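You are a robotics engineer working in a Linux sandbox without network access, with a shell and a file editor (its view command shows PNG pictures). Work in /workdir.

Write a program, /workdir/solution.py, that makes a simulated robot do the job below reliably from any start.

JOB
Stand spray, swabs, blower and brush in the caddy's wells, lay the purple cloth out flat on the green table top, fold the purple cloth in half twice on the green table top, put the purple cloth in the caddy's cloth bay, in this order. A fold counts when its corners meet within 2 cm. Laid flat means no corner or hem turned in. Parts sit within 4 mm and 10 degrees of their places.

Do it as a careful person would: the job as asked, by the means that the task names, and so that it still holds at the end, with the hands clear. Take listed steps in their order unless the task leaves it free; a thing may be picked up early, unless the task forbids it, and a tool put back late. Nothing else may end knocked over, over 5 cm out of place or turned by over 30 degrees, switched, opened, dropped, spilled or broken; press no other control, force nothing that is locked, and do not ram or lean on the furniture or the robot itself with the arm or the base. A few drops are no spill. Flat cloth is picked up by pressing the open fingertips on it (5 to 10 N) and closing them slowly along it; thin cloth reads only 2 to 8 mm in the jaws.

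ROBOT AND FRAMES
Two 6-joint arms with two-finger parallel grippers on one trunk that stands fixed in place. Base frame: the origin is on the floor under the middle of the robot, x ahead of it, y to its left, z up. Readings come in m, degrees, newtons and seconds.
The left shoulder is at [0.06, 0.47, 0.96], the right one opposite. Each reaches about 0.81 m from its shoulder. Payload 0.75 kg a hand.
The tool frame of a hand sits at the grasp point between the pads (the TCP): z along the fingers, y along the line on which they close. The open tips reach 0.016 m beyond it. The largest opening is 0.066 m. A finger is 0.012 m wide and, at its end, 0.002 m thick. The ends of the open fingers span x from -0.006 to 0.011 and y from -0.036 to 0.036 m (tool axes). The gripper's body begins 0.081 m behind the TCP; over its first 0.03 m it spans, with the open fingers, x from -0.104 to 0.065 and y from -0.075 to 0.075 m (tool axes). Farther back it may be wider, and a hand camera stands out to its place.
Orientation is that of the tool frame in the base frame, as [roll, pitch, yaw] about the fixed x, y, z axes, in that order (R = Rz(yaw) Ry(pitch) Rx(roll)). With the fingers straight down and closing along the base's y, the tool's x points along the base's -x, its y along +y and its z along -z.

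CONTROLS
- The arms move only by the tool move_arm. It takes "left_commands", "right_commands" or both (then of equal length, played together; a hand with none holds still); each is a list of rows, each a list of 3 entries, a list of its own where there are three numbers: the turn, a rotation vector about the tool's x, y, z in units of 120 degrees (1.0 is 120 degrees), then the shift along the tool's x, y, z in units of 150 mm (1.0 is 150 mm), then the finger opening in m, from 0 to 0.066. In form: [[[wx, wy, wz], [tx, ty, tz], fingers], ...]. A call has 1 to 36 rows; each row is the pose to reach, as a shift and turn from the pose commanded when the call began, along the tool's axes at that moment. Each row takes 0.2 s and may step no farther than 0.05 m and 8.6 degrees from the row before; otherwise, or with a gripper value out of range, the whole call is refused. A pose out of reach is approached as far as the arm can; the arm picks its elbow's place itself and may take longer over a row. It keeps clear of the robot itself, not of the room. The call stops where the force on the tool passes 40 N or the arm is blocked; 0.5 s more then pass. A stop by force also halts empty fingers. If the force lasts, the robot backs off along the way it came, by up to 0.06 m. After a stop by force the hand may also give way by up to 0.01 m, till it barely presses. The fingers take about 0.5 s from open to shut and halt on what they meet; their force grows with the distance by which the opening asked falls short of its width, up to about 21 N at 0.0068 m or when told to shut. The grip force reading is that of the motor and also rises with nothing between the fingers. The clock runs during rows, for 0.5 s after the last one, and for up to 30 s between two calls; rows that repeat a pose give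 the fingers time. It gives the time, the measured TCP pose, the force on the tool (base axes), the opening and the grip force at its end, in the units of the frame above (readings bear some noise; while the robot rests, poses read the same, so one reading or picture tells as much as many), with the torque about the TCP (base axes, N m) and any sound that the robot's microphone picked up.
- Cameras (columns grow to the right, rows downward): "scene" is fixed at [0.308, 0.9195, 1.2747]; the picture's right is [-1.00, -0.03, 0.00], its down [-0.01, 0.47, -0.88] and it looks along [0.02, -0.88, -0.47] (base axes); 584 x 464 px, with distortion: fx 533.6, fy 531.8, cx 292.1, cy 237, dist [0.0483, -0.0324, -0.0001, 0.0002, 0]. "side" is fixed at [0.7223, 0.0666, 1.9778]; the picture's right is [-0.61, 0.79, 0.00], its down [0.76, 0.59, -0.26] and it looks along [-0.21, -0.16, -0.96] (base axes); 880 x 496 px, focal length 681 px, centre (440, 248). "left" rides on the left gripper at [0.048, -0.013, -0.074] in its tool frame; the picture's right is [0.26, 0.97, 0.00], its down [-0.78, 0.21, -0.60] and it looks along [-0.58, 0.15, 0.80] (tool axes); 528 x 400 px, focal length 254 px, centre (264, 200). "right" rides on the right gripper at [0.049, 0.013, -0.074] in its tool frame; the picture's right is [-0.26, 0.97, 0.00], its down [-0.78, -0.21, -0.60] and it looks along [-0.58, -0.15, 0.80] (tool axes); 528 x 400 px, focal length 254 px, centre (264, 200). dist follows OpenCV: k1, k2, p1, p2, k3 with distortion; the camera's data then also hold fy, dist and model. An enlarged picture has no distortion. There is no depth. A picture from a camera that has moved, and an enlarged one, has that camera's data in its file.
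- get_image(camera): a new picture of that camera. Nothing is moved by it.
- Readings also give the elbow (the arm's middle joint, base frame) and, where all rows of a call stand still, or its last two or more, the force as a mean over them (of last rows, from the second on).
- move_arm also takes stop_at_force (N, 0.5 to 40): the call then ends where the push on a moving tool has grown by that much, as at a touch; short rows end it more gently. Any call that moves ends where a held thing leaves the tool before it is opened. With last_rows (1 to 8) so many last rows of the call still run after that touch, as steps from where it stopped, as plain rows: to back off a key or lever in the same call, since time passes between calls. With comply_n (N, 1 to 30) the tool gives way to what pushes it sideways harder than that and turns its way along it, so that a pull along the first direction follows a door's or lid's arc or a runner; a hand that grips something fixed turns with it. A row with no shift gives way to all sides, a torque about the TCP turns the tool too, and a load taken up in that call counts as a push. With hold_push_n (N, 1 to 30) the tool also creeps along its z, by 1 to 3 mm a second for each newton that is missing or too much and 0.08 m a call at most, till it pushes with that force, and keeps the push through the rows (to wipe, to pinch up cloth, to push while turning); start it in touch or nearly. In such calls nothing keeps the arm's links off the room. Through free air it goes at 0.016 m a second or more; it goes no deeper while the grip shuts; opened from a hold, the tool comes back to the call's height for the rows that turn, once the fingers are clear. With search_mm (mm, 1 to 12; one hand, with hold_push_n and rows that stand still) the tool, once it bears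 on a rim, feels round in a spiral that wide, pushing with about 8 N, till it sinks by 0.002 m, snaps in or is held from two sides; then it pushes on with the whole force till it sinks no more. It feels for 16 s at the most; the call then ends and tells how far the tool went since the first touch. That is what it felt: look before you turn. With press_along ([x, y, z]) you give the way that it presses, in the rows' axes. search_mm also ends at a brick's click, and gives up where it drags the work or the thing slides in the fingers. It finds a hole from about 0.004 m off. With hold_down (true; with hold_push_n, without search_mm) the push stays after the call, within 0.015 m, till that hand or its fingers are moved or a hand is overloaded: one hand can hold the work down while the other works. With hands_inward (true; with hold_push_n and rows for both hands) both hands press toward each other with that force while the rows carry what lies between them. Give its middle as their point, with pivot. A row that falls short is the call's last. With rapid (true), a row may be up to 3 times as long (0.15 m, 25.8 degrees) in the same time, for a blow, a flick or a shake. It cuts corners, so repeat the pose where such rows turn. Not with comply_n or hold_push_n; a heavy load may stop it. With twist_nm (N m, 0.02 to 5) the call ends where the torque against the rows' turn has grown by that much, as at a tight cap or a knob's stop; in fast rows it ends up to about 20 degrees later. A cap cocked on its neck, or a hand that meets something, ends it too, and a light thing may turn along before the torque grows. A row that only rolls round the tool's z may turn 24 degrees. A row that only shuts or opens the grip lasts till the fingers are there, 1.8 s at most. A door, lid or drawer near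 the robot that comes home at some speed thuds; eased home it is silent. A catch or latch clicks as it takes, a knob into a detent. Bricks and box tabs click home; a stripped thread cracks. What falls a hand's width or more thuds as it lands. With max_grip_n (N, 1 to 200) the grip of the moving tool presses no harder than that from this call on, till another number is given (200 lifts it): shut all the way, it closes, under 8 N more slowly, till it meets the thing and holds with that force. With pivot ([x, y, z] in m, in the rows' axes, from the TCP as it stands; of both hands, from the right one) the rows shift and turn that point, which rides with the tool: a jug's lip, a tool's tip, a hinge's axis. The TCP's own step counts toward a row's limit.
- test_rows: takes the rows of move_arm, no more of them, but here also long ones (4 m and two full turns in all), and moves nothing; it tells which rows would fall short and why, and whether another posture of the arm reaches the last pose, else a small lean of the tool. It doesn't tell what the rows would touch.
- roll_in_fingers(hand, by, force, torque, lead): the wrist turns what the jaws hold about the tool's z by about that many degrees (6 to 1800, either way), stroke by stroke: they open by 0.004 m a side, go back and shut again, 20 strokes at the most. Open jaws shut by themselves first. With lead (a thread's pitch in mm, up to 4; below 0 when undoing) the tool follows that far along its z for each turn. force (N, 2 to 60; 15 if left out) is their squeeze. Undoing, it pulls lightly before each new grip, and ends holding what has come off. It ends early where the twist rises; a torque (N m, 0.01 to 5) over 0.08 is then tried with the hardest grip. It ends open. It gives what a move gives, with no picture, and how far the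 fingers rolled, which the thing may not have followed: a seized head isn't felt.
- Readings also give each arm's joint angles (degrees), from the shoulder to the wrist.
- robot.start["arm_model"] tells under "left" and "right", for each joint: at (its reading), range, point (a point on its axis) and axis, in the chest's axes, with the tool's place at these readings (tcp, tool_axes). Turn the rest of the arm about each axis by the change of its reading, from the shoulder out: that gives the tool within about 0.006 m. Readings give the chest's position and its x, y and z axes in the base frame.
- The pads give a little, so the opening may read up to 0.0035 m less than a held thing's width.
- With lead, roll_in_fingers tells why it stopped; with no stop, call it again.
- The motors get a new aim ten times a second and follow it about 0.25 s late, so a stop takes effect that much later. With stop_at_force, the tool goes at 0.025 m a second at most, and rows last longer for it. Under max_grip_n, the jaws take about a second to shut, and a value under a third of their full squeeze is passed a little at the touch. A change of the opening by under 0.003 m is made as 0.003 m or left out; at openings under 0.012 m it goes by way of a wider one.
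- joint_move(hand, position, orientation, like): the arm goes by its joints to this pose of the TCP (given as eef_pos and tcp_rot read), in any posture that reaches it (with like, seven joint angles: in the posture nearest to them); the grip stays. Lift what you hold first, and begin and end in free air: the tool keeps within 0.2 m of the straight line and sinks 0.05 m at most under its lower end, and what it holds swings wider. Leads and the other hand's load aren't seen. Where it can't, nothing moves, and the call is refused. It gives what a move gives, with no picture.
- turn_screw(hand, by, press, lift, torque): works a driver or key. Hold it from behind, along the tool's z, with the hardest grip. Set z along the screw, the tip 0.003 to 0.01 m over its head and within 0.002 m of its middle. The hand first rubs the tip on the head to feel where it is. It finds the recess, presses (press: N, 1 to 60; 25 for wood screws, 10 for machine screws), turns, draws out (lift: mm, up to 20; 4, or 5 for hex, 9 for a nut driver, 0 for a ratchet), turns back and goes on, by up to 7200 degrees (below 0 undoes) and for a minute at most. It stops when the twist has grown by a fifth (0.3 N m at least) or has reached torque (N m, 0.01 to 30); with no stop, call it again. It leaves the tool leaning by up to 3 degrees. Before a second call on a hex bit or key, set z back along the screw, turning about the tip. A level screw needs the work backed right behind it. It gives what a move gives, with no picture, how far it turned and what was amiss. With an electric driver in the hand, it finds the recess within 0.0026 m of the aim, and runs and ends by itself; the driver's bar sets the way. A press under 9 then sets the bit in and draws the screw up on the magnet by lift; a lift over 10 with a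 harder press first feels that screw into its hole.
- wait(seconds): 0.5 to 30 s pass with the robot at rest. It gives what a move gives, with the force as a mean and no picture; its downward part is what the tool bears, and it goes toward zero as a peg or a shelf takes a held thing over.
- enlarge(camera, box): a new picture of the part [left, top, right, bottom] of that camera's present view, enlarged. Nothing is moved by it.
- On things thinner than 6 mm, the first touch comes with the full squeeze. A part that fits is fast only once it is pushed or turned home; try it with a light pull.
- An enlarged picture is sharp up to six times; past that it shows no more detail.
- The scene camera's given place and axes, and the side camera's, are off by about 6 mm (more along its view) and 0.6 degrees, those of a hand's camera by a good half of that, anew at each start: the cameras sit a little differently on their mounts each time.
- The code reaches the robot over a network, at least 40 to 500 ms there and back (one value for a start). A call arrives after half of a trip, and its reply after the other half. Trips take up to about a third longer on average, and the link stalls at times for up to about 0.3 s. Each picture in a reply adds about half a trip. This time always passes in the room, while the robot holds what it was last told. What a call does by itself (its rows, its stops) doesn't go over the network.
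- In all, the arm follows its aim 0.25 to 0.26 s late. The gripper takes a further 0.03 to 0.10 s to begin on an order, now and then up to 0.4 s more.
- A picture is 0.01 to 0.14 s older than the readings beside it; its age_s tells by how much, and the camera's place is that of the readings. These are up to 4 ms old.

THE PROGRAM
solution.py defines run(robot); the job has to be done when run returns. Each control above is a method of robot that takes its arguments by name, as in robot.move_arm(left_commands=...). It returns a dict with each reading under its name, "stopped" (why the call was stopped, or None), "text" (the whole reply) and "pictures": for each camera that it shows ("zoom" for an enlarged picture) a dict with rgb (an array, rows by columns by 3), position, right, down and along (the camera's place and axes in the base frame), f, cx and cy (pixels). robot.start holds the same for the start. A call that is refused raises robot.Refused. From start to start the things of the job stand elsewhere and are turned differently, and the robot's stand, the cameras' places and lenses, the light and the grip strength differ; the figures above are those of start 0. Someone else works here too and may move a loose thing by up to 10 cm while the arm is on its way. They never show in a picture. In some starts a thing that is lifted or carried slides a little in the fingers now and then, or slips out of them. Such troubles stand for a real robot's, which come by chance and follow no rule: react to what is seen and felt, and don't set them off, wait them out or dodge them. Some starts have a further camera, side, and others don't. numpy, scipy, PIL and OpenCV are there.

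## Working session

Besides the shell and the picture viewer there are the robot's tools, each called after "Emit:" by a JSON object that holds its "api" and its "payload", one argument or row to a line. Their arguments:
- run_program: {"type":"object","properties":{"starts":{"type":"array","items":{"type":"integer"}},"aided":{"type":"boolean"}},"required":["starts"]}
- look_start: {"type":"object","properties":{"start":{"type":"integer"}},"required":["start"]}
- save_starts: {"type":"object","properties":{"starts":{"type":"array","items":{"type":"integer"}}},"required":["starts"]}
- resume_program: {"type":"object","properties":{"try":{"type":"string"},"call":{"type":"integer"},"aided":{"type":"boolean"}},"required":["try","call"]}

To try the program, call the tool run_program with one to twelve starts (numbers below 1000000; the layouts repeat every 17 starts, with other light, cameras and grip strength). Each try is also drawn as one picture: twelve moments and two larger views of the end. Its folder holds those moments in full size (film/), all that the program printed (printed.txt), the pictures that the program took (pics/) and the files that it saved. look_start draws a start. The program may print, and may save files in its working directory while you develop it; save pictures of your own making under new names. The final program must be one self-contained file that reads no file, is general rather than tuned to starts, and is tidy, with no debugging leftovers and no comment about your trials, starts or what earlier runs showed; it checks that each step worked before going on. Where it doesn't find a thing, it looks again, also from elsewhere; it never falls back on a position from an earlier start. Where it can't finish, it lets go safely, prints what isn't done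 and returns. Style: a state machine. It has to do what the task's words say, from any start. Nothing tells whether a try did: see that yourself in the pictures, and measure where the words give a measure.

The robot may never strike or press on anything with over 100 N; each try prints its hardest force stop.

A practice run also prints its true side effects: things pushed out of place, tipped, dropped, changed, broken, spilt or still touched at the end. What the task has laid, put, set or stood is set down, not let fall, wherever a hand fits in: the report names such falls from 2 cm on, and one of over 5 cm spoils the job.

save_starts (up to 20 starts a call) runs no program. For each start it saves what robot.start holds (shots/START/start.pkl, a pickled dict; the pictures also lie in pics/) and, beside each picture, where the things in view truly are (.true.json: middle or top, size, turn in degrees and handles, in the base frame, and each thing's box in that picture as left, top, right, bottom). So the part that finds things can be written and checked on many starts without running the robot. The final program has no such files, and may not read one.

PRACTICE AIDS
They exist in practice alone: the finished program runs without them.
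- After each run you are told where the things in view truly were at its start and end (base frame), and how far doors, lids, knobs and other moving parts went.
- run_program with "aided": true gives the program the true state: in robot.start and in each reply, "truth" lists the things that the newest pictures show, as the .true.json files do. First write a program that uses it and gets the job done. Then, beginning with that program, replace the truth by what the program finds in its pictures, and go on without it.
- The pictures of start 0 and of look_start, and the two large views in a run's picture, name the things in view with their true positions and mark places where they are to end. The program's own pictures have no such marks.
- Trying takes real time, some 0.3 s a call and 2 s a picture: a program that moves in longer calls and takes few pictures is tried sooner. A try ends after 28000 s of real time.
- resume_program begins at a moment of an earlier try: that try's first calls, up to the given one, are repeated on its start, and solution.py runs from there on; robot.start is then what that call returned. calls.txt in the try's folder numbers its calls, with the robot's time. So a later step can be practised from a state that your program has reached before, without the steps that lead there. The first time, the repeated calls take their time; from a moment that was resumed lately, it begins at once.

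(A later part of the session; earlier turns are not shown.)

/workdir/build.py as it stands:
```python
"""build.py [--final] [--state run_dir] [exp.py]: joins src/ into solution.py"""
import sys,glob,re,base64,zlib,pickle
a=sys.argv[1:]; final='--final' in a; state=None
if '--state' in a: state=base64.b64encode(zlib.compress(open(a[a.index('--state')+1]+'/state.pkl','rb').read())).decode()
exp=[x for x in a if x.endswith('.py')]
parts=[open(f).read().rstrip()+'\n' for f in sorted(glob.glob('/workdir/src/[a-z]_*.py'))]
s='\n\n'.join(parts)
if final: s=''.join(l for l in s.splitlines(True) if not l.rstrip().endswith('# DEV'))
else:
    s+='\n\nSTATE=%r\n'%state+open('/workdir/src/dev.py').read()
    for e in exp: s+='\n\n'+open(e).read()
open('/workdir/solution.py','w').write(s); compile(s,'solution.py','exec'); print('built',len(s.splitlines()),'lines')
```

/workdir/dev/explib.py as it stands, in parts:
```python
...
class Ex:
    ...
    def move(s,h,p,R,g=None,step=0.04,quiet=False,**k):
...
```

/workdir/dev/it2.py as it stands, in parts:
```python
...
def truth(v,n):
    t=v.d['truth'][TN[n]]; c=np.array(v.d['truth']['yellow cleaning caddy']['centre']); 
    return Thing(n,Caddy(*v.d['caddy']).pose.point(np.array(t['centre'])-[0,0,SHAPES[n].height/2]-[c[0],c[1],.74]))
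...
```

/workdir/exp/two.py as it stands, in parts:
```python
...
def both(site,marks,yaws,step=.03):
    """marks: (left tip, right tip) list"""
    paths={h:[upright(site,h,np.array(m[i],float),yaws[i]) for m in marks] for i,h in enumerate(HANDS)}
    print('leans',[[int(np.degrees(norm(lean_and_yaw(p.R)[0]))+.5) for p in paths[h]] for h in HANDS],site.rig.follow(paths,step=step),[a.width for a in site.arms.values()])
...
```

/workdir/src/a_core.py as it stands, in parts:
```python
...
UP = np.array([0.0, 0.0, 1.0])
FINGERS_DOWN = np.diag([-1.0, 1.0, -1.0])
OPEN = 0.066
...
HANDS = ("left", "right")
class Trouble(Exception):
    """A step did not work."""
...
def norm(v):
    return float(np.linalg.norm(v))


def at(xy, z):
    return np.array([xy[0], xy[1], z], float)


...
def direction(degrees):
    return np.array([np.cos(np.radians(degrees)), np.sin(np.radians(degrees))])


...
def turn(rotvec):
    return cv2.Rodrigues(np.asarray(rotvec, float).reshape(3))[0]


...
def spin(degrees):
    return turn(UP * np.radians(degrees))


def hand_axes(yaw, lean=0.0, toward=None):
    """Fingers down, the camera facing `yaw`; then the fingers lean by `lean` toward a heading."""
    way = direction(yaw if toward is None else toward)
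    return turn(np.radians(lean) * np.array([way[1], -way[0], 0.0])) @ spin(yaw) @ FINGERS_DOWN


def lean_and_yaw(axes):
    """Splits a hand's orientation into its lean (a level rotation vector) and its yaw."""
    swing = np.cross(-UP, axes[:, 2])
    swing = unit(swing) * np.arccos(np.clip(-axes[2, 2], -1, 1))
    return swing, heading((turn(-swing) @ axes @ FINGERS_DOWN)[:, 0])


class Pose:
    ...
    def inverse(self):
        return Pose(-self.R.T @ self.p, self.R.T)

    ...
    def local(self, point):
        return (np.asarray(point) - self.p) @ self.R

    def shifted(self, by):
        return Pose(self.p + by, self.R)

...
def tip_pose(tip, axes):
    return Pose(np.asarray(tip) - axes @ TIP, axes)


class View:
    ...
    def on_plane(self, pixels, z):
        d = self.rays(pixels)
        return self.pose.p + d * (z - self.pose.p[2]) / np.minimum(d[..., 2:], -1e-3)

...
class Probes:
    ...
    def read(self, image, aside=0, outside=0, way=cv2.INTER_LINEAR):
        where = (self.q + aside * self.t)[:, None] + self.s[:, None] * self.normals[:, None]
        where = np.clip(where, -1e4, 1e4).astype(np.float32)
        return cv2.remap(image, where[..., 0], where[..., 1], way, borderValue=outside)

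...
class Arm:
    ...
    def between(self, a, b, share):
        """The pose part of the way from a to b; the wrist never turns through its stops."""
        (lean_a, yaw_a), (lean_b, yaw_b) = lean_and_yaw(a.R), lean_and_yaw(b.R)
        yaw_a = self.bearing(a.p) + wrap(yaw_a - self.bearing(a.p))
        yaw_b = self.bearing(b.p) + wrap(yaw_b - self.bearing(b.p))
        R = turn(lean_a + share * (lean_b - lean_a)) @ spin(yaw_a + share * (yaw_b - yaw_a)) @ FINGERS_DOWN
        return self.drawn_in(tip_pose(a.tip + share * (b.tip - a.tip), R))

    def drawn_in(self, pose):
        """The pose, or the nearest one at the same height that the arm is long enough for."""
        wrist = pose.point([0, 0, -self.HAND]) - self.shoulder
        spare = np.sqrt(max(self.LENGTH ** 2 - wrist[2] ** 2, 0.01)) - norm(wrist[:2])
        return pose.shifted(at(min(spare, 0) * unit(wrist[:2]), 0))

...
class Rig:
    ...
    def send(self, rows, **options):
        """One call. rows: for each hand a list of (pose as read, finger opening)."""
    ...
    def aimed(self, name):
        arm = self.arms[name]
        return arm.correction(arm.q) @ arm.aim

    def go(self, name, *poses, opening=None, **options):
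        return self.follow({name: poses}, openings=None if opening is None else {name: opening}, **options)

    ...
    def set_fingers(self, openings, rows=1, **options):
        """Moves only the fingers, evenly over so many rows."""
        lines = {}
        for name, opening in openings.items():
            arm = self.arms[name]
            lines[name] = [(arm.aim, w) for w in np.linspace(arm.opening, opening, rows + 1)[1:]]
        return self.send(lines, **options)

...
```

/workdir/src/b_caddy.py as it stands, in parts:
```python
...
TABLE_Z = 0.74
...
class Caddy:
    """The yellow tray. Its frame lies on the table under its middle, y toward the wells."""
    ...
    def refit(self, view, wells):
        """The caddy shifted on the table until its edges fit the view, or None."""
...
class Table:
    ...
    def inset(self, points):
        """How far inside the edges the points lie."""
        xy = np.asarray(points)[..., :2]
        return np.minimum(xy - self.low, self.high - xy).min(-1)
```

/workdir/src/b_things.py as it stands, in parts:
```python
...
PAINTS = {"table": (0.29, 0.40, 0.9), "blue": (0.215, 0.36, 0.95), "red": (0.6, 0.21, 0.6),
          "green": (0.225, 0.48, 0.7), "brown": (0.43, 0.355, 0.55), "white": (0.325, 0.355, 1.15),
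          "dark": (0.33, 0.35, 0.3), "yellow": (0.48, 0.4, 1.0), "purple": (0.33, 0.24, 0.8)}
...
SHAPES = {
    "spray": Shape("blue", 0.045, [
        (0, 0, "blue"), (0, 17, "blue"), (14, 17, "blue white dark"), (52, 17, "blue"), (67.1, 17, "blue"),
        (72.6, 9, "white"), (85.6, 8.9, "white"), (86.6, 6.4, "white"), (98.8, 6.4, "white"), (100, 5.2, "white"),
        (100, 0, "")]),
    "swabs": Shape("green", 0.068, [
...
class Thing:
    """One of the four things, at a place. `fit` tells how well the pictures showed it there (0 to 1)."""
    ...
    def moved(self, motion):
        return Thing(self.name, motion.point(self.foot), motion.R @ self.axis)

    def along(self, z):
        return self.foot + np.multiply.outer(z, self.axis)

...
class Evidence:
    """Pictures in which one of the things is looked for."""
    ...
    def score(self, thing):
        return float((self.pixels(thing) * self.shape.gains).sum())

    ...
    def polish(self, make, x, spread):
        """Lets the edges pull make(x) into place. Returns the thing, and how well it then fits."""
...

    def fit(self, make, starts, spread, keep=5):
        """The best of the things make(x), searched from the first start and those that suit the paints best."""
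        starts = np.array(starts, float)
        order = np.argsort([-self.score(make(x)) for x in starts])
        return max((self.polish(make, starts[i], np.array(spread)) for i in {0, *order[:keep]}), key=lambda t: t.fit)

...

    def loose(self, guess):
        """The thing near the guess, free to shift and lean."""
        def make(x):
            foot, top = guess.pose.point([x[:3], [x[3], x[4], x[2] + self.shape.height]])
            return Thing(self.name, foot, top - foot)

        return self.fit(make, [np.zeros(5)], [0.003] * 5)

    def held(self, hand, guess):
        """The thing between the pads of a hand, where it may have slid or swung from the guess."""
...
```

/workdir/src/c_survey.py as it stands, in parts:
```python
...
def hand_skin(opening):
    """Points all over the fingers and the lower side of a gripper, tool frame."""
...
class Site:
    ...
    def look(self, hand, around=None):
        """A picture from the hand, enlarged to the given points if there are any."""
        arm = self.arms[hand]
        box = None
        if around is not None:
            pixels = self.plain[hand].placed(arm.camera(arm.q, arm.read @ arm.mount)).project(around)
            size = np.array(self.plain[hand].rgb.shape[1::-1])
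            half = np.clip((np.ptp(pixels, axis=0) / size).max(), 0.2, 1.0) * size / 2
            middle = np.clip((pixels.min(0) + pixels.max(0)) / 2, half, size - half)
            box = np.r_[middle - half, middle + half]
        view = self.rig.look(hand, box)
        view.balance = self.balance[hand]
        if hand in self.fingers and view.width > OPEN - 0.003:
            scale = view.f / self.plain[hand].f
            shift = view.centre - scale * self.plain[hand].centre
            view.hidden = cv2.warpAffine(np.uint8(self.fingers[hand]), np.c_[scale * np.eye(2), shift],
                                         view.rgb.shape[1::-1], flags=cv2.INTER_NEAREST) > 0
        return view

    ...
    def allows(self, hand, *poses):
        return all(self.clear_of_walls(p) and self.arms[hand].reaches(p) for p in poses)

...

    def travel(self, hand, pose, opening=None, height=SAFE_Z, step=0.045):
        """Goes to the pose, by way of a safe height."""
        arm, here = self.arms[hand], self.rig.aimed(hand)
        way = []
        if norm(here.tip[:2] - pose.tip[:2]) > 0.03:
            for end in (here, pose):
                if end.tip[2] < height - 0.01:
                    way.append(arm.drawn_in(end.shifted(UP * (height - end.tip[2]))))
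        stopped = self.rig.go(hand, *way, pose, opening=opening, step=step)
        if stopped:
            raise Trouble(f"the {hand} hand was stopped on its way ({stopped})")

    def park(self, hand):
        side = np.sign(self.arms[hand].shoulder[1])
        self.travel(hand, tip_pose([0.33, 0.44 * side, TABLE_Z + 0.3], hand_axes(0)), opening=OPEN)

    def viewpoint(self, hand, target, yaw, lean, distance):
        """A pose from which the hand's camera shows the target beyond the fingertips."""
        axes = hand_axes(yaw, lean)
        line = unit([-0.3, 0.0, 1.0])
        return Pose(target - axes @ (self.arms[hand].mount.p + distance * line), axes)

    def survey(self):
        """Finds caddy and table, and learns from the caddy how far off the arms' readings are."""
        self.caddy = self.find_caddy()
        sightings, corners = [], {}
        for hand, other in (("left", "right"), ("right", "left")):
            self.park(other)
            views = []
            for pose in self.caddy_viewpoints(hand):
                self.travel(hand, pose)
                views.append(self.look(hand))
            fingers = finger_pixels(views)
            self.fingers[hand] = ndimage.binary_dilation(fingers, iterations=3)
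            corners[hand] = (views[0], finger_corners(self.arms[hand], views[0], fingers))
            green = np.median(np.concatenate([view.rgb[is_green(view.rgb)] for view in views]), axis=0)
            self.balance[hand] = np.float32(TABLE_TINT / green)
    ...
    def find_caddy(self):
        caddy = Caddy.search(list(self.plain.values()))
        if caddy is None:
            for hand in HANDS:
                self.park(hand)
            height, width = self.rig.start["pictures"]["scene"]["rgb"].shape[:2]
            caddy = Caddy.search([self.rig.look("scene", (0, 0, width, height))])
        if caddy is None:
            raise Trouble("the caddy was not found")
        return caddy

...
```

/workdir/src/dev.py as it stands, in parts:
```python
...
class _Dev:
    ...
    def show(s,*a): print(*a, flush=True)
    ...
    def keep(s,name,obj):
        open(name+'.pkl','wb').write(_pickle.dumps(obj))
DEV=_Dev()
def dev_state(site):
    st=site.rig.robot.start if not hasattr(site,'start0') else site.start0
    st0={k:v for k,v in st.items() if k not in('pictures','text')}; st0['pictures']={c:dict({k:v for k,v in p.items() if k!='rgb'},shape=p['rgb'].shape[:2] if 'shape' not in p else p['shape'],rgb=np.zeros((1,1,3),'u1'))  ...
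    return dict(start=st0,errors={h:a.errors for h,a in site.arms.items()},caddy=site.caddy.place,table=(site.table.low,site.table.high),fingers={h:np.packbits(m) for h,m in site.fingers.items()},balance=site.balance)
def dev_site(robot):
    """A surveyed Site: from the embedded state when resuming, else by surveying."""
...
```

View /workdir/dev/m.png

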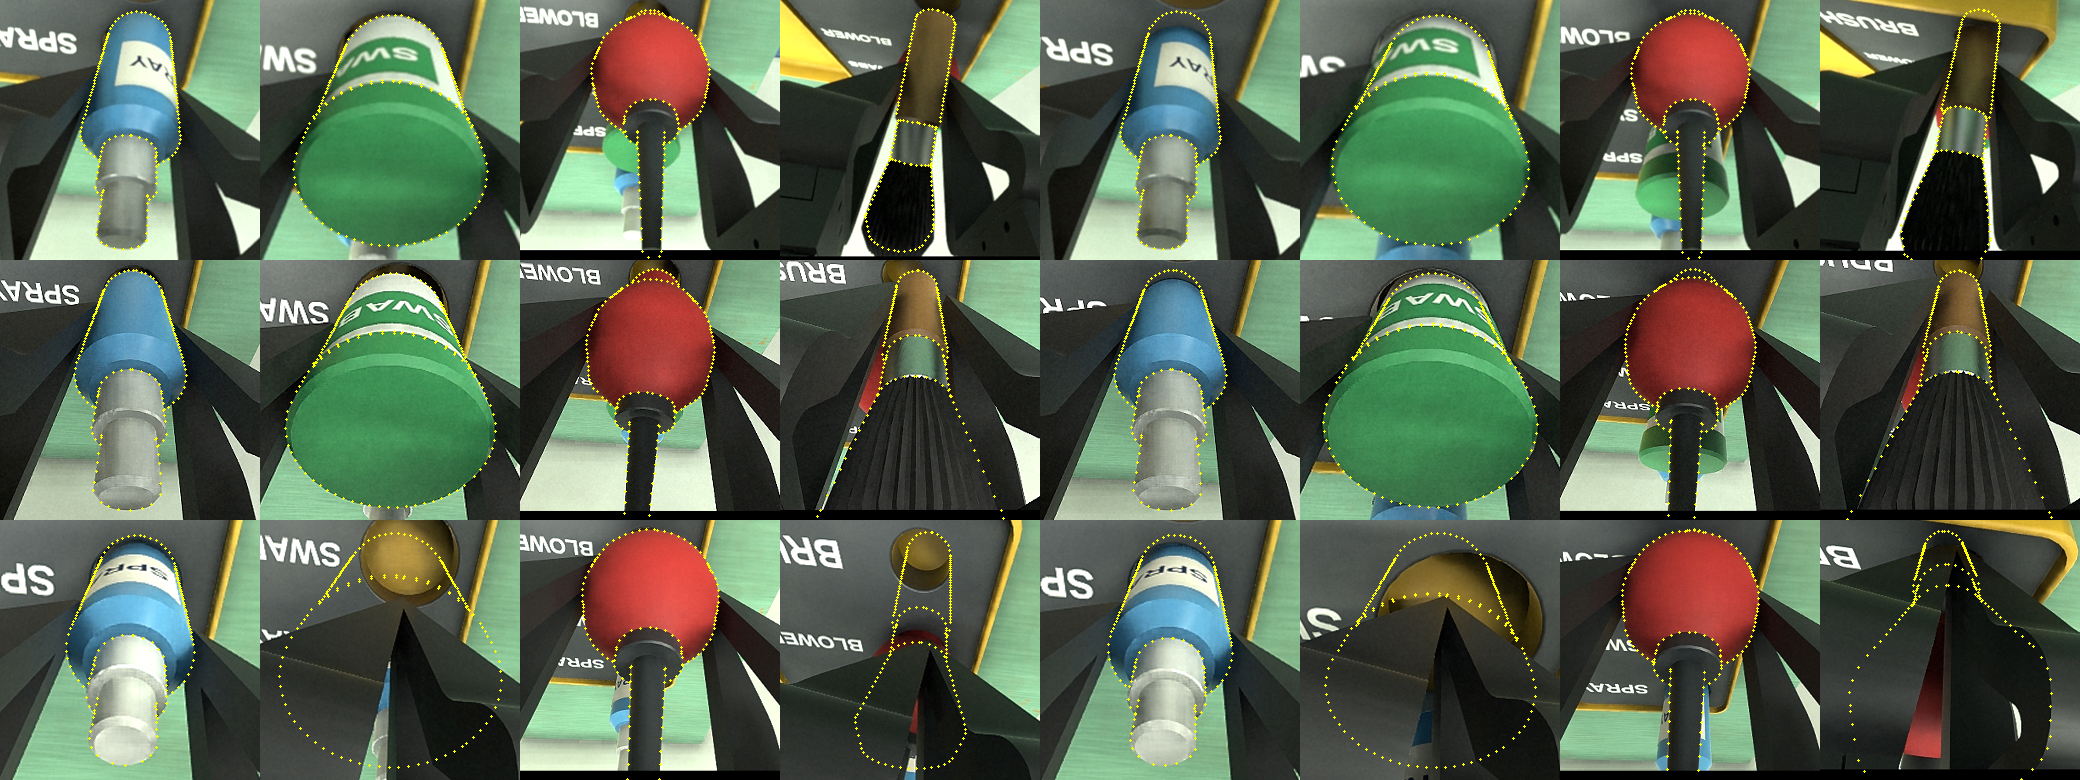

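```bash
cd /workdir; python3 - <<'E'
p='/workdir/src/b_things.py'; s=open(p).read()
a=s.index('    def fit(self, make'); b=s.index('    def loose(self')
s=s[:a]+'''    def fit(self, make, starts, spread, keep=4):
        """The best of the things make(x), searched from the first start and those that suit the paints best."""
        starts = np.array(starts, float)
        scores = np.array([self.score(make(x)) for x in starts])
        tried = [i for i in {0, *np.argsort(-scores)[:keep]} if scores[i] > 20]
        return max((self.polish(make, starts[i], np.array(spread)) for i in tried),
                   key=lambda thing: thing.fit, default=make(starts[0]))

    def spots(self, z, table):
        """Where the larger patches of the thing's own paint lie, if they are at this height."""
        spots = []
        for view, paints in zip(self.views, self.paints):
            mask = ndimage.binary_opening(paints == list(PAINTS).index(self.shape.key), np.ones((3, 3)))
            _, _, stats, middles = cv2.connectedComponentsWithStats(np.uint8(mask))
            places = [view.on_plane(middles[1 + i], z)[:2] for i in np.argsort(-stats[1:, cv2.CC_STAT_AREA])]
            spots += [place for place in places if table.inset(place) > -0.01][:5]
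        return spots

    def standing(self, table, guess=None, z=TABLE_Z):
        """The thing upright, at the guess or elsewhere on the table; None if it does not show so."""
        steps = (-0.016, -0.008, 0, 0.008, 0.016)
        spots = ([] if guess is None else [guess[:2]]) + self.spots(z + self.shape.key_z, table)
        starts = spots[:1] + [spot + [a, b] for spot in spots for a in steps for b in steps]
        thing = self.fit(lambda x: Thing(self.name, at(x, z)), starts, [0.004, 0.004]) if spots else None
        return thing if thing and thing.fit > Thing.SURE else None

    def lying(self, table):
        """The thing on its side; None if it does not show so."""
        z = TABLE_Z + self.shape.radii[5]

        def make(x):
            axis = at(direction(x[2]), 0)
            return Thing(self.name, at(x, z) - self.shape.key_z * axis, axis)

        starts = [(*spot, yaw) for spot in self.spots(z, table) for yaw in range(0, 360, 10)]
        thing = self.loose(self.fit(make, starts, [0.004, 0.004, 5])) if starts else None
        return thing if thing and thing.fit > Thing.SURE else None

'''+s[b:]
open(p,'w').write(s)
p='/workdir/src/c_survey.py'; s=open(p).read()
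s=s.replace('''        if hand in self.fingers and view.width > OPEN - 0.003:
            scale''','''        if hand in self.fingers:
            fingers = np.uint8(self.fingers[hand])
            if view.width < OPEN - 0.003:
                cv2.fillConvexPoly(fingers, cv2.convexHull(cv2.findNonZero(fingers)), 1)
            scale''').replace("cv2.warpAffine(np.uint8(self.fingers[hand]), np.c_","cv2.warpAffine(fingers, np.c_")
s=s.replace('''    def travel(self''','''    def move(self, hand, *poses, **options):
        stopped = self.rig.go(hand, *poses, **options)
        if stopped:
            raise Trouble(f"the {hand} hand was stopped on its way ({stopped})")

    def travel(self''')
s=s.replace('''        stopped = self.rig.go(hand, *way, pose, opening=opening, step=step)
        if stopped:
            raise Trouble(f"the {hand} hand was stopped on its way ({stopped})")
''','''        self.move(hand, *way, pose, opening=opening, step=step)
''')
open(p,'w').write(s)
E
cat > src/d_stock.py <<'E'
# ------------------------------------------------------------------ standing the things in their wells

class Stocker:
    """Finds the four things, picks them up and seats them."""

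    GRIP_Z, BACK_OFF = 0.044, 0.1

    def __init__(self, site):
        self.site, self.rig, self.arms, self.things = site, site.rig, site.arms, site.things
        self.seated = []
        self.hand = self.held = None    # the hand that holds a thing, and the thing in that hand's frame

    # ---- looking

    def glance(self, target):
        """A slanting picture of a place on the table, by a hand that can get one; else None."""
        target = at(target, TABLE_Z + 0.03)
        for hand in HANDS if target[1] > -0.15 else HANDS[::-1]:
            for lean, distance in ((15, 0.34), (25, 0.36), (0, 0.34), (35, 0.42), (-15, 0.34)):
                pose = self.site.viewpoint(hand, target, self.arms[hand].bearing(target), lean, distance)
                if self.site.allows(hand, pose):
                    self.site.use(hand)
                    self.site.travel(hand, pose, opening=OPEN)
                    return self.site.look(hand)
        return None

    def notice(self, view):
        """Takes note of the loose things that stand in a picture. Returns their names."""
        names = []
        for name in SHAPES:
            if name not in self.seated:
                known = self.things.get(name)
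                thing = Evidence(name, [view]).standing(self.site.table, known and known.foot)
                if thing:
                    self.things[name] = thing
                    names.append(name)
        DEV.view("notice", view, caddy=self.site.caddy.place); DEV.things(self.site, names)  # DEV
        return names

    def lookouts(self):
        """Places to look at: first along the near edge, where most can be seen, then all over the table."""
        low, high = self.site.table.low, self.site.table.high
        ys = np.arange(high[1] - 0.1, low[1], -0.17)
        return ([(low[0] + 0.1, y) for y in ys[:4]] + [(low[0] + 0.28, y) for y in ys]
                + [(low[0] + 0.1, y) for y in ys[4:]] + [(low[0] + 0.04, y - 0.08) for y in ys[:4]])

    def take_stock(self):
        for place in self.lookouts():
            view = self.glance(place)
            if view:
                self.notice(view)
            if len(self.things) == len(SHAPES):
                return

    def seek(self, name, near=None):
        """Looks for a thing until it is found, standing or lying."""
        places = self.lookouts()
        if near is not None:
            places = [near[:2]] + sorted(places, key=lambda place: norm(near[:2] - place))
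        self.things.pop(name, None)
        for place in places:
            view = self.glance(place)
            if view is None:
                continue
            if name not in self.notice(view):
                thing = Evidence(name, [view]).lying(self.site.table)
                if thing is None:
                    continue
                self.things[name] = thing
            return self.things[name]
        raise Trouble(f"the {name} was not found")

    def feel_and_see(self):
        """Looks at the held thing. Returns it as it is now, and the picture."""
        arm = self.arms[self.hand]
        if arm.width < 0.003:
            raise Trouble(f"the {self.held.name} is not in the hand")
        view = self.site.look(self.hand)
        hidden, view.hidden = view.hidden, np.zeros_like(view.hidden)
        thing = Evidence(self.held.name, [view]).held(view.hand, self.held.moved(view.hand))
        DEV.view("held", view, caddy=self.site.caddy.place, thing=(thing.name, thing.foot, thing.axis)); fit = thing.fit  # DEV
        if thing.fit < 0.5 * Thing.SURE:
            thing = self.held.moved(view.hand)
        self.held = thing.moved(view.hand.inverse())
        DEV.show("   held", round(fit, 2), (self.held.along(0.044) * 1e3).round(1), self.held.axis.round(3), arm.width)  # DEV
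        view.hidden = hidden | ndimage.binary_dilation(thing.mask(view), iterations=2)
        return thing, view

    def follow_caddy(self, view):
        """Notes how the caddy has shifted, and the seated things with it. Returns whether it was seen."""
        for name in self.things:
            view.hidden = view.hidden | ndimage.binary_dilation(self.things[name].mask(view), iterations=3)
        caddy = self.site.caddy.refit(view, [name for name in SHAPES if name not in self.seated])
        if caddy:
            self.site.caddy = caddy
            for name in self.seated:
                self.things[name] = Thing(name, caddy.well(name, Caddy.FLOOR_Z))
        return caddy is not None

    # ---- planning

    def room(self, pose, opening, but=None):
        skin = pose.point(hand_skin(opening))
        return min(self.site.room(skin, but), skin[:, 2].min() - TABLE_Z + 0.005)

    def backed_off(self, pose, by=BACK_OFF):
        return pose.shifted(-by * pose.R[:, 2])

    def upright_at(self, hand, held, foot):
        """The best pose in which the hand has the held thing upright at `foot`, or None."""
        swing = turn(np.cross(FINGERS_DOWN @ held.axis, UP) / np.sinc(np.arccos(-held.axis[2]) / np.pi))
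        opening, bearing, options = 2 * held.shape.r.max() + 0.01, self.arms[hand].bearing(foot), []
        for yaw in np.arange(-165, 166, 15):
            R = spin(bearing + yaw) @ swing @ FINGERS_DOWN
            pose = Pose(foot - R @ held.foot, R)
            room = min(self.room(self.backed_off(pose, by), opening, held.name) for by in (0, 0.03, 0.06))
            if room > 0.003:
                options.append(((yaw / 45) ** 2 + (max(0.012 - room, 0) / 0.004) ** 2, pose))
        for _, pose in sorted(options, key=lambda option: option[0]):
            if self.site.allows(hand, pose.shifted(-0.01 * UP), pose.shifted(0.07 * UP), self.backed_off(pose)):
                return pose
        return None

    def grasp_for(self, hand, thing, feet):
        """A grasp of a standing thing with which the hand can stand it at one of `feet`, or None."""
        point, options = thing.along(self.GRIP_Z), []
        bearing = self.arms[hand].bearing(point)
        for lean in (0, 10, 20, 30, 38):
            for yaw in np.arange(-105, 106, 15):
                R = hand_axes(bearing + yaw, lean)
                pose = Pose(point - R @ [0.002, 0, 0], R)
                room = min(self.room(self.backed_off(pose, by), OPEN, thing.name) for by in (0, 0.03, 0.06, 0.1))
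                if room > 0.006:
                    options.append((((lean - 10) / 20) ** 2 + (yaw / 60) ** 2 + (max(0.025 - room, 0) / 0.008) ** 2,
                                    lean, pose))
        useful = {}
        for _, lean, pose in sorted(options, key=lambda option: option[0]):
            if self.site.allows(hand, pose.shifted(-0.005 * UP), pose.shifted(0.07 * UP), self.backed_off(pose)):
                if lean not in useful:
                    useful[lean] = any(self.upright_at(hand, thing.moved(pose.inverse()), foot) for foot in feet)
                if useful[lean]:
                    return pose
        return None

    # ---- handling

    def pick(self, hand, name, grasp):
        """Takes a thing with the planned grasp. Returns False if it has meanwhile gone from there."""
        site, arm, thing = self.site, self.arms[hand], self.things[name]
        site.use(hand)
        site.travel(hand, self.backed_off(grasp), opening=OPEN)
        if name not in self.notice(site.look(hand)) or norm(self.things[name].foot - thing.foot) > 0.012:
            return False
        grasp = grasp.shifted(self.things[name].foot - thing.foot)
        if min(self.room(self.backed_off(grasp, by), OPEN, name) for by in (0, 0.03, 0.06)) < 0.002:
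            return False
        arm.aim = arm.read
        site.move(hand, self.backed_off(grasp, 0.085), grasp, step=0.025)
        view = site.look(hand)
        thing = Evidence(name, [view]).standing(site.table, self.things[name].foot)
        DEV.view("around", view, caddy=self.site.caddy.place); DEV.show("   around", thing and (round(thing.fit, 2), (view.hand.local(thing.along(0.044)) * 1e3).round(1)))  # DEV
        if thing is None or norm(thing.foot - self.things[name].foot) > 0.012:
            site.move(hand, self.backed_off(grasp), step=0.025)
            return False
        miss = thing.along(self.GRIP_Z) - view.hand.point([0.002, 0, 0])
        if norm(miss) > 0.0025:
            site.move(hand, self.rig.aimed(hand).shifted(miss))
        self.rig.set_fingers({hand: 0.0}, rows=3)
        self.hand, self.held = hand, thing.moved(arm.pose.inverse())
        self.held = Thing(name, self.held.foot * [1, 0, 1], self.held.axis * [1, 0, 1])
        self.feel_and_see()
        del self.things[name]
        return True

    def carry(self, foot):
        """Brings the held thing upright over a place, no higher than it has to."""
        hand, arm = self.hand, self.arms[self.hand]
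        goal = self.upright_at(hand, self.held, foot)
        if goal is None:
            raise Trouble(f"the {self.held.name} cannot be stood there")
        start = self.rig.aimed(hand)
        skin = np.r_[hand_skin(arm.width), self.held.skin()]
        lowest = start.point(self.held.skin())[:, 2].min()
        for height in (0.06, 0.09, 0.135):
            above = goal.shifted(UP * (TABLE_Z + height - foot[2]))
            way = [arm.drawn_in(start.shifted(UP * max(TABLE_Z + height - lowest, 0))),
                   above.shifted([-0.03, 0, 0]), above]
            if min(self.site.room(arm.between(way[0], way[1], s).point(skin)) for s in np.linspace(0, 1, 25)) > 0.012:
                break
        self.site.move(hand, way[0], step=0.025)
        self.feel_and_see()
        self.site.move(hand, *way[1:], step=0.03)

    def aim_at(self, thing, foot):
        """Brings the held thing upright to `foot`; the last bit is always the same way down, against play."""
        swing = turn(np.cross(thing.axis, UP) / np.sinc(np.radians(thing.tilt) / np.pi))
        pose = Pose(foot - swing @ thing.foot, swing) @ self.rig.aimed(self.hand)
        aside = 0.004 * pose.R[:, 1]
        self.site.move(self.hand, pose.shifted(0.012 * UP + aside), pose.shifted(0.009 * UP), pose, step=0.01)

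    def press_down(self, rows, **options):
        arm = self.arms[self.hand]
        self.rig.send({self.hand: [(arm.aim, 0.0)] * rows}, press_along=(-UP @ arm.aim.R).tolist(), **options)

    def seat(self):
        """Lowers the held thing into its well, watching both."""
        name, arm, presses = self.held.name, self.arms[self.hand], 0
        for attempt in range(14):
            thing, view = self.feel_and_see()
            seen = self.follow_caddy(view)
            well = self.site.caddy.well(name)
            miss, height = norm((thing.foot - well)[:2]), thing.foot[2] - well[2]
            DEV.show("   seat", seen, ((thing.foot - well) * 1e3).round(1), round(thing.tilt, 1), DEV.offset(name))  # DEV
            if height < -0.005 or (height < 0.008 and thing.tilt < 2 and miss < 0.0007 + 0.0001 * attempt):
                pose = arm.pose
                self.press_down(14, hold_push_n=3)
                if height + (arm.pose.p - pose.p)[2] > -0.004 and presses:
                    self.press_down(3, hold_push_n=4, search_mm=4)
                presses += 1
                height += (arm.pose.p - pose.p)[2]
                DEV.show("   pressed", ((arm.pose.p - pose.p) * 1e3).round(1), round(height * 1e3, 1), DEV.offset(name))  # DEV
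                if height < Caddy.FLOOR_Z - Caddy.INSERT_Z + 0.004:
                    return
                if height > -0.005:
                    self.site.move(self.hand, self.rig.aimed(self.hand).shifted(0.02 * UP), step=0.01)
            else:
                self.aim_at(thing, well + 0.004 * UP)
        raise Trouble(f"the {name} did not go into its well")

    def let_go(self):
        hand, arm = self.hand, self.arms[self.hand]
        thing = self.held.moved(arm.pose)
        self.rig.set_fingers({hand: 2 * thing.shape.r.max() + 0.012}, rows=2)
        self.hand = self.held = None
        self.things[thing.name] = thing
        self.site.move(hand, self.backed_off(self.rig.aimed(hand), 0.115), step=0.025)
        self.rig.set_fingers({hand: OPEN})
        arm.aim = arm.read

    def is_seated(self, name, view):
        """Whether the picture shows the thing upright on the floor of its well."""
        self.follow_caddy(copy.copy(view))
        floor = self.site.caddy.well(name, Caddy.FLOOR_Z)
        thing = Evidence(name, [view]).loose(Thing(name, floor))
        DEV.view("seated", view, caddy=self.site.caddy.place); DEV.show("   seated?", round(thing.fit, 2), ((thing.along(0.06) - floor - 0.06 * UP) * 1e3).round(1), round(thing.tilt, 1), DEV.offset(name))  # DEV
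        return thing.fit > 0.5 * Thing.SURE and thing.tilt < 8 and norm(thing.along(0.06) - floor - 0.06 * UP) < 0.008
E
python3 - <<'E'
p='/workdir/src/c_survey.py'; s=open(p).read()
s=s.replace('''    def park(self, hand):
        side = np.sign(self.arms[hand].shoulder[1])
        self.travel(hand, tip_pose([0.33, 0.44 * side, TABLE_Z + 0.3], hand_axes(0)), opening=OPEN)
''','''    def park(self, hand):
        tip = [0.33, 0.44 * np.sign(self.arms[hand].shoulder[1]), TABLE_Z + 0.3]
        if norm(self.arms[hand].pose.tip - tip) > 0.03:
            self.travel(hand, tip_pose(tip, hand_axes(0)), opening=OPEN)

    def use(self, hand):
        """Gets the other hand out of this one's way."""
        self.park("left" if hand == "right" else "right")
''').replace('''        for hand, other in (("left", "right"), ("right", "left")):
            self.park(other)
''','''        for hand in HANDS:
            self.use(hand)
''')
open(p,'w').write(s)
E
cat >> src/dev.py <<'E'
TN={'spray':'blue spray bottle','swabs':'white swab pot','blower':'red dust blower','brush':'dusting brush'}
class Spy:
    def __init__(s,r): s.r=r; s.start=r.start; s.Refused=r.Refused; s.n=0
    def __getattr__(s,n):
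        f=getattr(s.r,n)
        def g(**k):
            o=f(**k); s.n+=1; DEV.calls=s.n
            if isinstance(o,dict):
                for t in o.get('truth',[]) or []: DEV.truth[t['name']]=t
                DEV.time=o.get('time_s',getattr(DEV,'time',0))
                snd=[l for l in o.get('text','').splitlines() if 'sound' in l or 'heard' in l]
                if o.get('stopped') or snd: print('   !!',n,str(o.get('stopped'))[:110],snd)
            return o
        return g
def _things(site,names):
    o=[]
    for n in names:
        t=DEV.truth.get(TN[n]); th=site.things[n]
        o.append('%s %.2f %s'%(n,th.fit,((th.along(th.shape.height/2)-DEV.mine(site,t['centre']))*1e3).round().astype(int) if t else th.foot.round(3)))
    print('   notice',' | '.join(o))
def _offset(n):
    t=DEV.truth.get(TN[n]); c=DEV.truth.get('yellow cleaning caddy')
    if not t or not c: return ''
    w=Caddy(*c['centre'][:2],np.radians(c['yaw']+90)).well(n)
    return 'true %s %s'%(((np.array(t['centre'])-[0,0,SHAPES[n].height/2]-w)*1e3).round().astype(int),t['tilt'])
DEV.things=_things; DEV.offset=_offset
E
cat > exp/i2.py <<'E'
def run(robot):
    robot=Spy(robot); site=dev_site(robot); st=Stocker(site); st.take_stock()
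    for n in SHAPES:
        for k in range(4):
            try:
                print(n,'call',DEV.calls,'t',DEV.time)
                th=site.things.get(n) or st.seek(n)
                if th.tilt>20: print('LYING',th.foot,th.axis); return
                g=st.grasp_for('left',th,[site.caddy.well(n,Caddy.FLOOR_Z)])
                if g is None: print('NO GRASP'); break
                print('   grasp yaw %.0f lean %.0f'%(lean_and_yaw(g.R)[1],np.degrees(norm(lean_and_yaw(g.R)[0]))))
                if not st.pick('left',n,g): print('MOVED'); st.seek(n,th.foot); continue
                st.carry(site.caddy.well(n,Caddy.FLOOR_Z)); st.seat(); st.let_go()
                if st.is_seated(n,site.look('left')): st.seated.append(n); break
                print('NOT SEATED'); return
            except Trouble as e:
                print('TROUBLE',e,DEV.truth.get(TN[n])); st.hand=st.held=None; site.things.pop(n,None); site.travel('left',site.rig.aimed('left').shifted(UP*.1),opening=OPEN)
    site.park('left'); DEV.keep('state',dev_state(site)); print('done call',DEV.calls,'t',DEV.time)
E
python3 build.py exp/i2.py
```

```text
built 1545 lines
```

Emit:
{"api": "run_program", "payload": {
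  "starts": [12,8,2],
  "aided": true
}}

```text
start 12: the program ran to its end; ended at 322 s after 189 calls; force stops 0; side effects: none; picture: runs/024_start12/film.png
truly, at the start (base frame, m): blue spray bottle middle [0.259, 0.268, 0.79], turned -91.0 degrees; white swab pot middle [0.282, 0.407, 0.777], turned -134.0 degrees; red dust blower middle [0.296, 0.2, 0.794], turned 79.0 degrees; dusting brush middle [0.423, -0.036, 0.793], turned 76.0 degrees; purple cloth middle [0.48, -0.183, 0.756], its own corners [[0.473, -0.072, 0.741], [0.448, -0.149, 0.741], [0.43, -0.322, 0.745], [0.561, -0.164, 0.741]], 24% lying open; green table top top [0.486, -0.108, 0.74], turned 90.0 degrees; caddy's cloth bay top [0.45, 0.126, 0.744], turned -90.0 degrees; yellow cleaning caddy middle [0.45, 0.19, 0.753], turned -90.0 degrees
truly, at the end (base frame, m): blue spray bottle middle [0.527, 0.324, 0.794], turned -68.0 degrees; white swab pot middle [0.478, 0.324, 0.781], turned -138.0 degrees; red dust blower middle [0.421, 0.325, 0.798], turned 90.0 degrees; dusting brush middle [0.372, 0.324, 0.797], turned 105.0 degrees; purple cloth middle [0.48, -0.183, 0.756], its own corners [[0.473, -0.072, 0.741], [0.448, -0.149, 0.741], [0.43, -0.322, 0.745], [0.561, -0.164, 0.741]], 24% lying open; green table top top [0.486, -0.108, 0.74], turned 90.0 degrees; caddy's cloth bay top [0.451, 0.125, 0.744], turned -90.0 degrees; yellow cleaning caddy middle [0.451, 0.19, 0.753], turned -90.0 degrees
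03 -0.989] 0.0449
TROUBLE the blower cannot be stood there {'name': 'red dust blower', 'centre': [0.296, 0.202, 0.794], 'size': [0.049, 0.047, 0.108], 'yaw': 79.0, 'tilt': 0, 'foot_top_z': [0.74, 0.848]}
blower call 130 t 220.7
   notice blower 0.53 [ 1 -1  0]
   grasp yaw -18 lean 10
   notice blower 0.63 [ 0 -1  0]
   around (np.float64(0.33), array([-0.6,  1.3, -0.9]))
   held 0.57 [ 2.   0.6 -2.4] [-0.146 -0.004 -0.989] 0.0446
TROUBLE the blower cannot be stood there {'name': 'red dust blower', 'centre': [0.297, 0.204, 0.794], 'size': [0.049, 0.047, 0.108], 'yaw': 80.0, 'tilt': 0, 'foot_top_z': [0.74, 0.848]}
blower call 140 t 236.4
   notice blower 0.44 [ 1 -2  0]
   grasp yaw -33 lean 10
   notice blower 0.62 [ 1 -1  0] | brush 0.47 [0 0 0]
   around (np.float64(0.35), array([-2. ,  0. , -1.3]))
   held 0.57 [ 3.1  0.3 -1.2] [-0.149 -0.    -0.989] 0.0446
   held 0.64 [ 3.1  0.3 -1.2] [-0.149 -0.001 -0.989] 0.0446
   held 0.63 [ 3.1  0.3 -1.2] [-0.151 -0.001 -0.989] 0.0442
   seat True [-3.6  0.3 35.2] 0.5 true [-2  1 34] 2
   held 0.66 [ 3.1  0.3 -1.2] [-0.151 -0.001 -0.989] 0.0442
   seat True [ 3.7 -0.3  6.5] 0.2 true [ 4 -1  5] 1
   held 0.62 [ 3.1  0.3 -1.2] [-0.151 -0.001 -0.989] 0.0442
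   seat False [-0.1  0.4  3.4] 0.2 true [1 1 2] 1
   pressed [  0.4  -0.1 -18.5] -15.1 true [  1   1 -16] 1
   seated? 0.65 [-1.6  0.4  2.4] 0.9 true [  0   1 -18] 0
brush call 162 t 272.2
   grasp yaw -54 lean 10
   notice brush 0.35 [1 0 0]
   around (np.float64(0.39), array([-2.4, -1.9, -2.6]))
   held 0.4 [3.2 0.6 0.3] [-0.152  0.004 -0.988] 0.0205
   held 0.47 [3.3 0.6 0. ] [-0.151  0.001 -0.989] 0.0205
   held 0.43 [ 3.6  0.4 -0.4] [-0.151 -0.003 -0.989] 0.0205
   seat True [-1.7  0.4 36.1] 0.3 true [-1  1 35] 1
   held 0.44 [ 3.7  0.4 -0.5] [-0.149 -0.003 -0.989] 0.0205
   seat True [ 3.6 -0.6  7.2] 0.4 true [ 4 -1  7] 1
   held 0.44 [ 3.6  0.5 -0.4] [-0.15  -0.004 -0.989] 0.0205
   seat True [ 0.9 -0.1  3.7] 0.3 true [ 1 -1  3] 1
   held 0.42 [ 3.6  0.5 -0.4] [-0.15  -0.004 -0.989] 0.0205
   seat True [-1.9  1.2  3.7] 0.4 true [-1  1  3] 2
   held 0.42 [ 3.6  0.5 -0.4] [-0.15  -0.004 -0.989] 0.0205
   seat True [ 0.7 -0.   3.5] 0.2 true [ 1 -1  3] 1
   pressed [  1.3  -0.7 -17.2] -13.7 true [  2  -1 -14] 1
   held 0.31 [ 3.3  0.6 -0.6] [-0.137 -0.008 -0.991] 0.0205
   seat True [  2.9  -0.5 -12.9] 0.7 true [  2  -1 -14] 1
   pressed [ 0.4 -0.  -4.4] -17.3 true [  1  -1 -18] 1
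   seated? 0.38 [ 0.7 -0.3  0.4] 1.3 true [  0  -1 -18] 0
done call 189 t 321.8

start 8: the program ran to its end; ended at 302 s after 202 calls; force stops 0; side effects: none; picture: runs/024_start8/film.png
truly, at the start (base frame, m): blue spray bottle middle [0.382, 0.226, 0.79], turned 176.0 degrees; white swab pot middle [0.383, 0.048, 0.777], turned -91.0 degrees; red dust blower middle [0.388, 0.308, 0.794], turned 49.0 degrees; dusting brush middle [0.436, -0.126, 0.793], turned -31.0 degrees; purple cloth middle [0.645, -0.292, 0.754], its own corners [[0.637, -0.18, 0.741], [0.604, -0.265, 0.741], [0.595, -0.412, 0.741], [0.7, -0.298, 0.742]], 27% lying open; green table top top [0.586, -0.158, 0.74], turned 90.0 degrees; caddy's cloth bay top [0.55, 0.076, 0.744], turned -90.0 degrees; yellow cleaning caddy middle [0.55, 0.14, 0.753], turned -90.0 degrees
truly, at the end (base frame, m): blue spray bottle middle [0.625, 0.274, 0.794], turned -151.0 degrees; white swab pot middle [0.577, 0.274, 0.781], turned -56.0 degrees; red dust blower middle [0.523, 0.274, 0.799], turned 46.0 degrees; dusting brush middle [0.49, 0.271, 0.804], turned 4.0 degrees; purple cloth middle [0.645, -0.292, 0.754], its own corners [[0.637, -0.18, 0.741], [0.604, -0.265, 0.741], [0.595, -0.412, 0.741], [0.7, -0.298, 0.742]], 27% lying open; green table top top [0.586, -0.158, 0.74], turned 90.0 degrees; caddy's cloth bay top [0.55, 0.075, 0.744], turned -90.0 degrees; yellow cleaning caddy middle [0.549, 0.14, 0.753], turned -90.0 degrees
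0.988] 0.0435
   seat True [1.9 0.3 6.8] 0.2 true [ 2 -1  6] 1
   held 0.56 [ 4.5 -0.5 -0.9] [-0.152 -0.006 -0.988] 0.0435
   seat True [ 1.  -0.9  3.7] 0.3 true [ 1 -2  3] 1
   held 0.58 [ 4.4 -0.5 -0.8] [-0.153 -0.006 -0.988] 0.0435
   seat True [0.4 0.4 3.3] 0.0 true [ 0 -1  2] 1
   pressed [  1.   -0.6 -20.5] -17.2 true [  1  -1 -18] 0
   seated? 0.56 [-0.  -0.2  2.9] 0.7 true [  1  -1 -18] 0
brush call 160 t 239.4
   grasp yaw -58 lean 38
   notice brush 0.33 [ 0 -1  0]
   around (np.float64(0.24), array([-3.3, -1.9, -3. ]))
   held 0.33 [ 2.8 -0.2  0.9] [-0.603 -0.003 -0.798] 0.0198
   held 0.31 [ 7.3 -0.1  4.1] [-0.532 -0.007 -0.847] 0.0192
   held 0.35 [ 8.2 -0.2  2.9] [-0.532 -0.009 -0.846] 0.0192
   seat True [-5.8 -0.2 29.5] 4.7 true [-11   2  29] 4
   held 0.37 [ 9.3 -0.5  2.3] [-0.566 -0.002 -0.824] 0.0192
   seat True [-0.1  2.5  4.1] 3.0 true [2 2 4] 2
   held 0.37 [ 8.1 -0.2  3. ] [-0.527 -0.01  -0.85 ] 0.0192
   seat False [ 9.7 -3.3  8.7] 3.6 true [ 5 -3  8] 2
   held 0.37 [ 8.  -0.2  3. ] [-0.524 -0.011 -0.852] 0.0192
   seat True [-4.5  0.9 -0.1] 0.2 true [-6  1  0] 2
   held 0.4 [ 9.4 -0.4  3.2] [-0.572 -0.    -0.82 ] 0.0192
   seat True [-2.8  2.4  3.8] 3.4 true [-1  1  5] 2
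   held 0.36 [ 8.1 -0.2  2.9] [-0.527 -0.01  -0.85 ] 0.0192
   seat True [ 5.5 -3.4  8.6] 3.4 true [ 1 -4  8] 2
   held 0.37 [ 7.8 -0.1  3.8] [-0.53  -0.011 -0.848] 0.0192
   seat True [-3.8  2.1 -0.2] 0.7 true [-6  2  0] 2
   held 0.41 [ 8.8 -0.4  3.3] [-0.555 -0.005 -0.832] 0.0192
   seat True [-2.4  0.7  2.4] 1.7 true [-2 -1  3] 1
   held 0.35 [ 8.2 -0.2  2.9] [-0.531 -0.009 -0.847] 0.0192
   seat True [ 5.7 -3.   9.6] 2.3 true [ 2 -3  9] 1
   held 0.36 [ 7.9 -0.2  3. ] [-0.53  -0.01  -0.848] 0.0191
   seat True [-3.1  2.   1.4] 0.6 true [-4  2  1] 2
   held 0.39 [ 8.3 -0.3  2.8] [-0.536 -0.007 -0.844] 0.0191
   seat True [-1.6  1.8  2.2] 0.7 true [-2  1  2] 1
   held 0.38 [ 9.3 -0.5  2.4] [-0.555 -0.003 -0.832] 0.0191
   seat True [-1.6 -2.4  7.9] 0.9 true [-1 -4  8] 0
   held 0.34 [ 8.2 -0.2  2.9] [-0.531 -0.008 -0.847] 0.0191
   seat True [ 4.6 -1.   4.3] 1.9 true [ 1 -1  4] 1
   held 0.35 [ 7.8 -0.1  3.7] [-0.53  -0.011 -0.848] 0.0191
   seat True [-2.4  1.7 -0.2] 0.4 true [-5  1  0] 1
TROUBLE the brush did not go into its well {'name': 'dusting brush', 'centre': [0.467, 0.274, 0.821], 'size': [0.029, 0.028, 0.106], 'yaw': -1.0, 'tilt': 1, 'foot_top_z': [0.767, 0.874]}
brush call 199 t 297.3
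   notice brush 0.20 [ -4   0 -11]
NO GRASP
done call 202 t 301.9

start 2: the program ran to its end; ended at 236 s after 170 calls; force stops 0; side effects: none; picture: runs/024_start2/film.png
truly, at the start (base frame, m): blue spray bottle middle [0.393, -0.064, 0.79], turned -43.0 degrees; white swab pot middle [0.376, 0.125, 0.777], turned 11.0 degrees; red dust blower middle [0.392, 0.261, 0.794], turned -163.0 degrees; dusting brush middle [0.463, -0.053, 0.793], turned -91.0 degrees; purple cloth middle [0.514, -0.256, 0.759], its own corners [[0.554, -0.138, 0.741], [0.504, -0.201, 0.741], [0.423, -0.349, 0.741], [0.574, -0.265, 0.742]], 19% lying open; green table top top [0.586, -0.108, 0.74], turned 90.0 degrees; caddy's cloth bay top [0.55, 0.126, 0.744], turned -90.0 degrees; yellow cleaning caddy middle [0.55, 0.19, 0.753], turned -90.0 degrees
truly, at the end (base frame, m): blue spray bottle middle [0.662, 0.393, 0.794], turned -21.0 degrees; white swab pot middle [0.613, 0.402, 0.781], turned 21.0 degrees; red dust blower middle [0.558, 0.412, 0.798], turned -158.0 degrees; dusting brush middle [0.477, 0.317, 0.797], turned -56.0 degrees; purple cloth middle [0.514, -0.256, 0.759], its own corners [[0.554, -0.138, 0.741], [0.504, -0.201, 0.741], [0.423, -0.349, 0.741], [0.574, -0.265, 0.742]], 19% lying open; green table top top [0.586, -0.108, 0.74], turned 90.0 degrees; caddy's cloth bay top [0.55, 0.211, 0.744], turned -101.0 degrees; yellow cleaning caddy middle [0.562, 0.275, 0.753], turned -101.0 degrees
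[ 3.1  0.2 -1.1] [-0.15   0.001 -0.989] 0.0453
   seat True [-4.6  1.1 33.4] 0.7 true [-4  1 33] 2
   held 0.52 [ 3.1  0.2 -1. ] [-0.154  0.002 -0.988] 0.0453
   seat True [2.6 1.6 7.1] 0.3 true [3 1 7] 1
   held 0.56 [ 3.2  0.2 -1.1] [-0.154  0.001 -0.988] 0.0453
   seat True [ 0.6 -1.2  3.1] 0.3 true [ 0 -2  3] 1
   held 0.59 [ 3.2  0.2 -1.1] [-0.154  0.001 -0.988] 0.0453
   seat True [-0.7 -0.2  2.9] 0.2 true [-1 -1  2] 1
   pressed [  2.2  -0.1 -20.5] -17.7 true [  1  -1 -18] 1
   seated? 0.63 [-0.1 -0.5  2.2] 0.9 true [  0  -1 -18] 0
brush call 130 t 172.1
   grasp yaw -52 lean 30
   notice brush 0.32 [ 4 -3  0]
   around (np.float64(0.33), array([-3.3,  0.7, -3.5]))
   held 0.35 [ 5.9  0.4 -0.7] [-0.476 -0.004 -0.88 ] 0.0195
   held 0.16 [20.7  2.1 36.7] [-0.33  -0.025 -0.944] 0.0158
   held 0.16 [14.7  1.4 25.6] [-0.207  0.008 -0.978] 0.0158
   seat False [13.8 -6.6  8.9] 16.2 true [-43 -98  10] 22
   held 0.47 [19.3 -0.8 20.4] [-0.117  0.026 -0.993] 0.0158
   seat False [-1.7 -3.4  9.3] 5.3 true [-41 -98  10] 6
   held 0.48 [19.4 -0.8 20.3] [-0.12   0.027 -0.992] 0.0158
   seat False [ 1.4 -0.7  4.1] 0.0 true [-33 -98   5] 0
   held 0.43 [19.5 -0.9 20.1] [-0.108  0.018 -0.994] 0.0158
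   seat False [ 3.2 -0.   4.5] 1.0 true [-33 -98   5] 1
   held 0.41 [19.5 -1.  18.7] [-0.107  0.015 -0.994] 0.0158
   seat False [-1.3  0.8  5.3] 0.4 true [-36 -97   5] 0
   held 0.44 [19.3 -0.8 19.9] [-0.109  0.017 -0.994] 0.0158
   seat False [-1.3  0.1  3.2] 0.2 true [-36 -97   4] 1
   held 0.43 [19.4 -0.8 19.8] [-0.108  0.016 -0.994] 0.0158
   seat False [0.3 1.9 3.4] 0.4 true [-34 -96   4] 1
   held 0.44 [20.7 -0.6 19.8] [-0.138  0.015 -0.99 ] 0.0158
   seat False [-1.3 -0.3  2.8] 1.3 true [-35 -98   4] 1
   pressed [ 1.2 -0.6 -0. ] 2.7 true [-35 -99   4] 2
   held 0.45 [20.5 -0.2 19.8] [-0.139  0.016 -0.99 ] 0.0158
   seat False [-8.5  1.9  9.9] 2.7 true [-41 -96  11] 2
   held 0.43 [20.6 -0.3 19.6] [-0.128  0.008 -0.992] 0.0157
   seat False [ 5.9 -0.2 14.2] 1.7 true [-30 -97  15] 1
   held 0.45 [20.5 -0.2 19.9] [-0.14   0.015 -0.99 ] 0.0157
   seat False [ 1.2 -1.4  7.5] 0.3 true [-34 -99   9] 0
   held 0.46 [20.5 -0.1 19.9] [-0.139  0.014 -0.99 ] 0.0157
   seat False [ 0.7 -0.4  4.8] 0.0 true [-34 -98   6] 0
   !! move_arm stopped in row 3 (left hand): it sank and bears again, or is held from two sides; the commanded pose is now th []
   pressed [  4.   -8.9 -26. ] -21.2 true [ -32 -106  -18] 2
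   seated? 0.0 [0. 0. 0.] 0.0 true [ -33 -105  -18] 0
NOT SEATED
```

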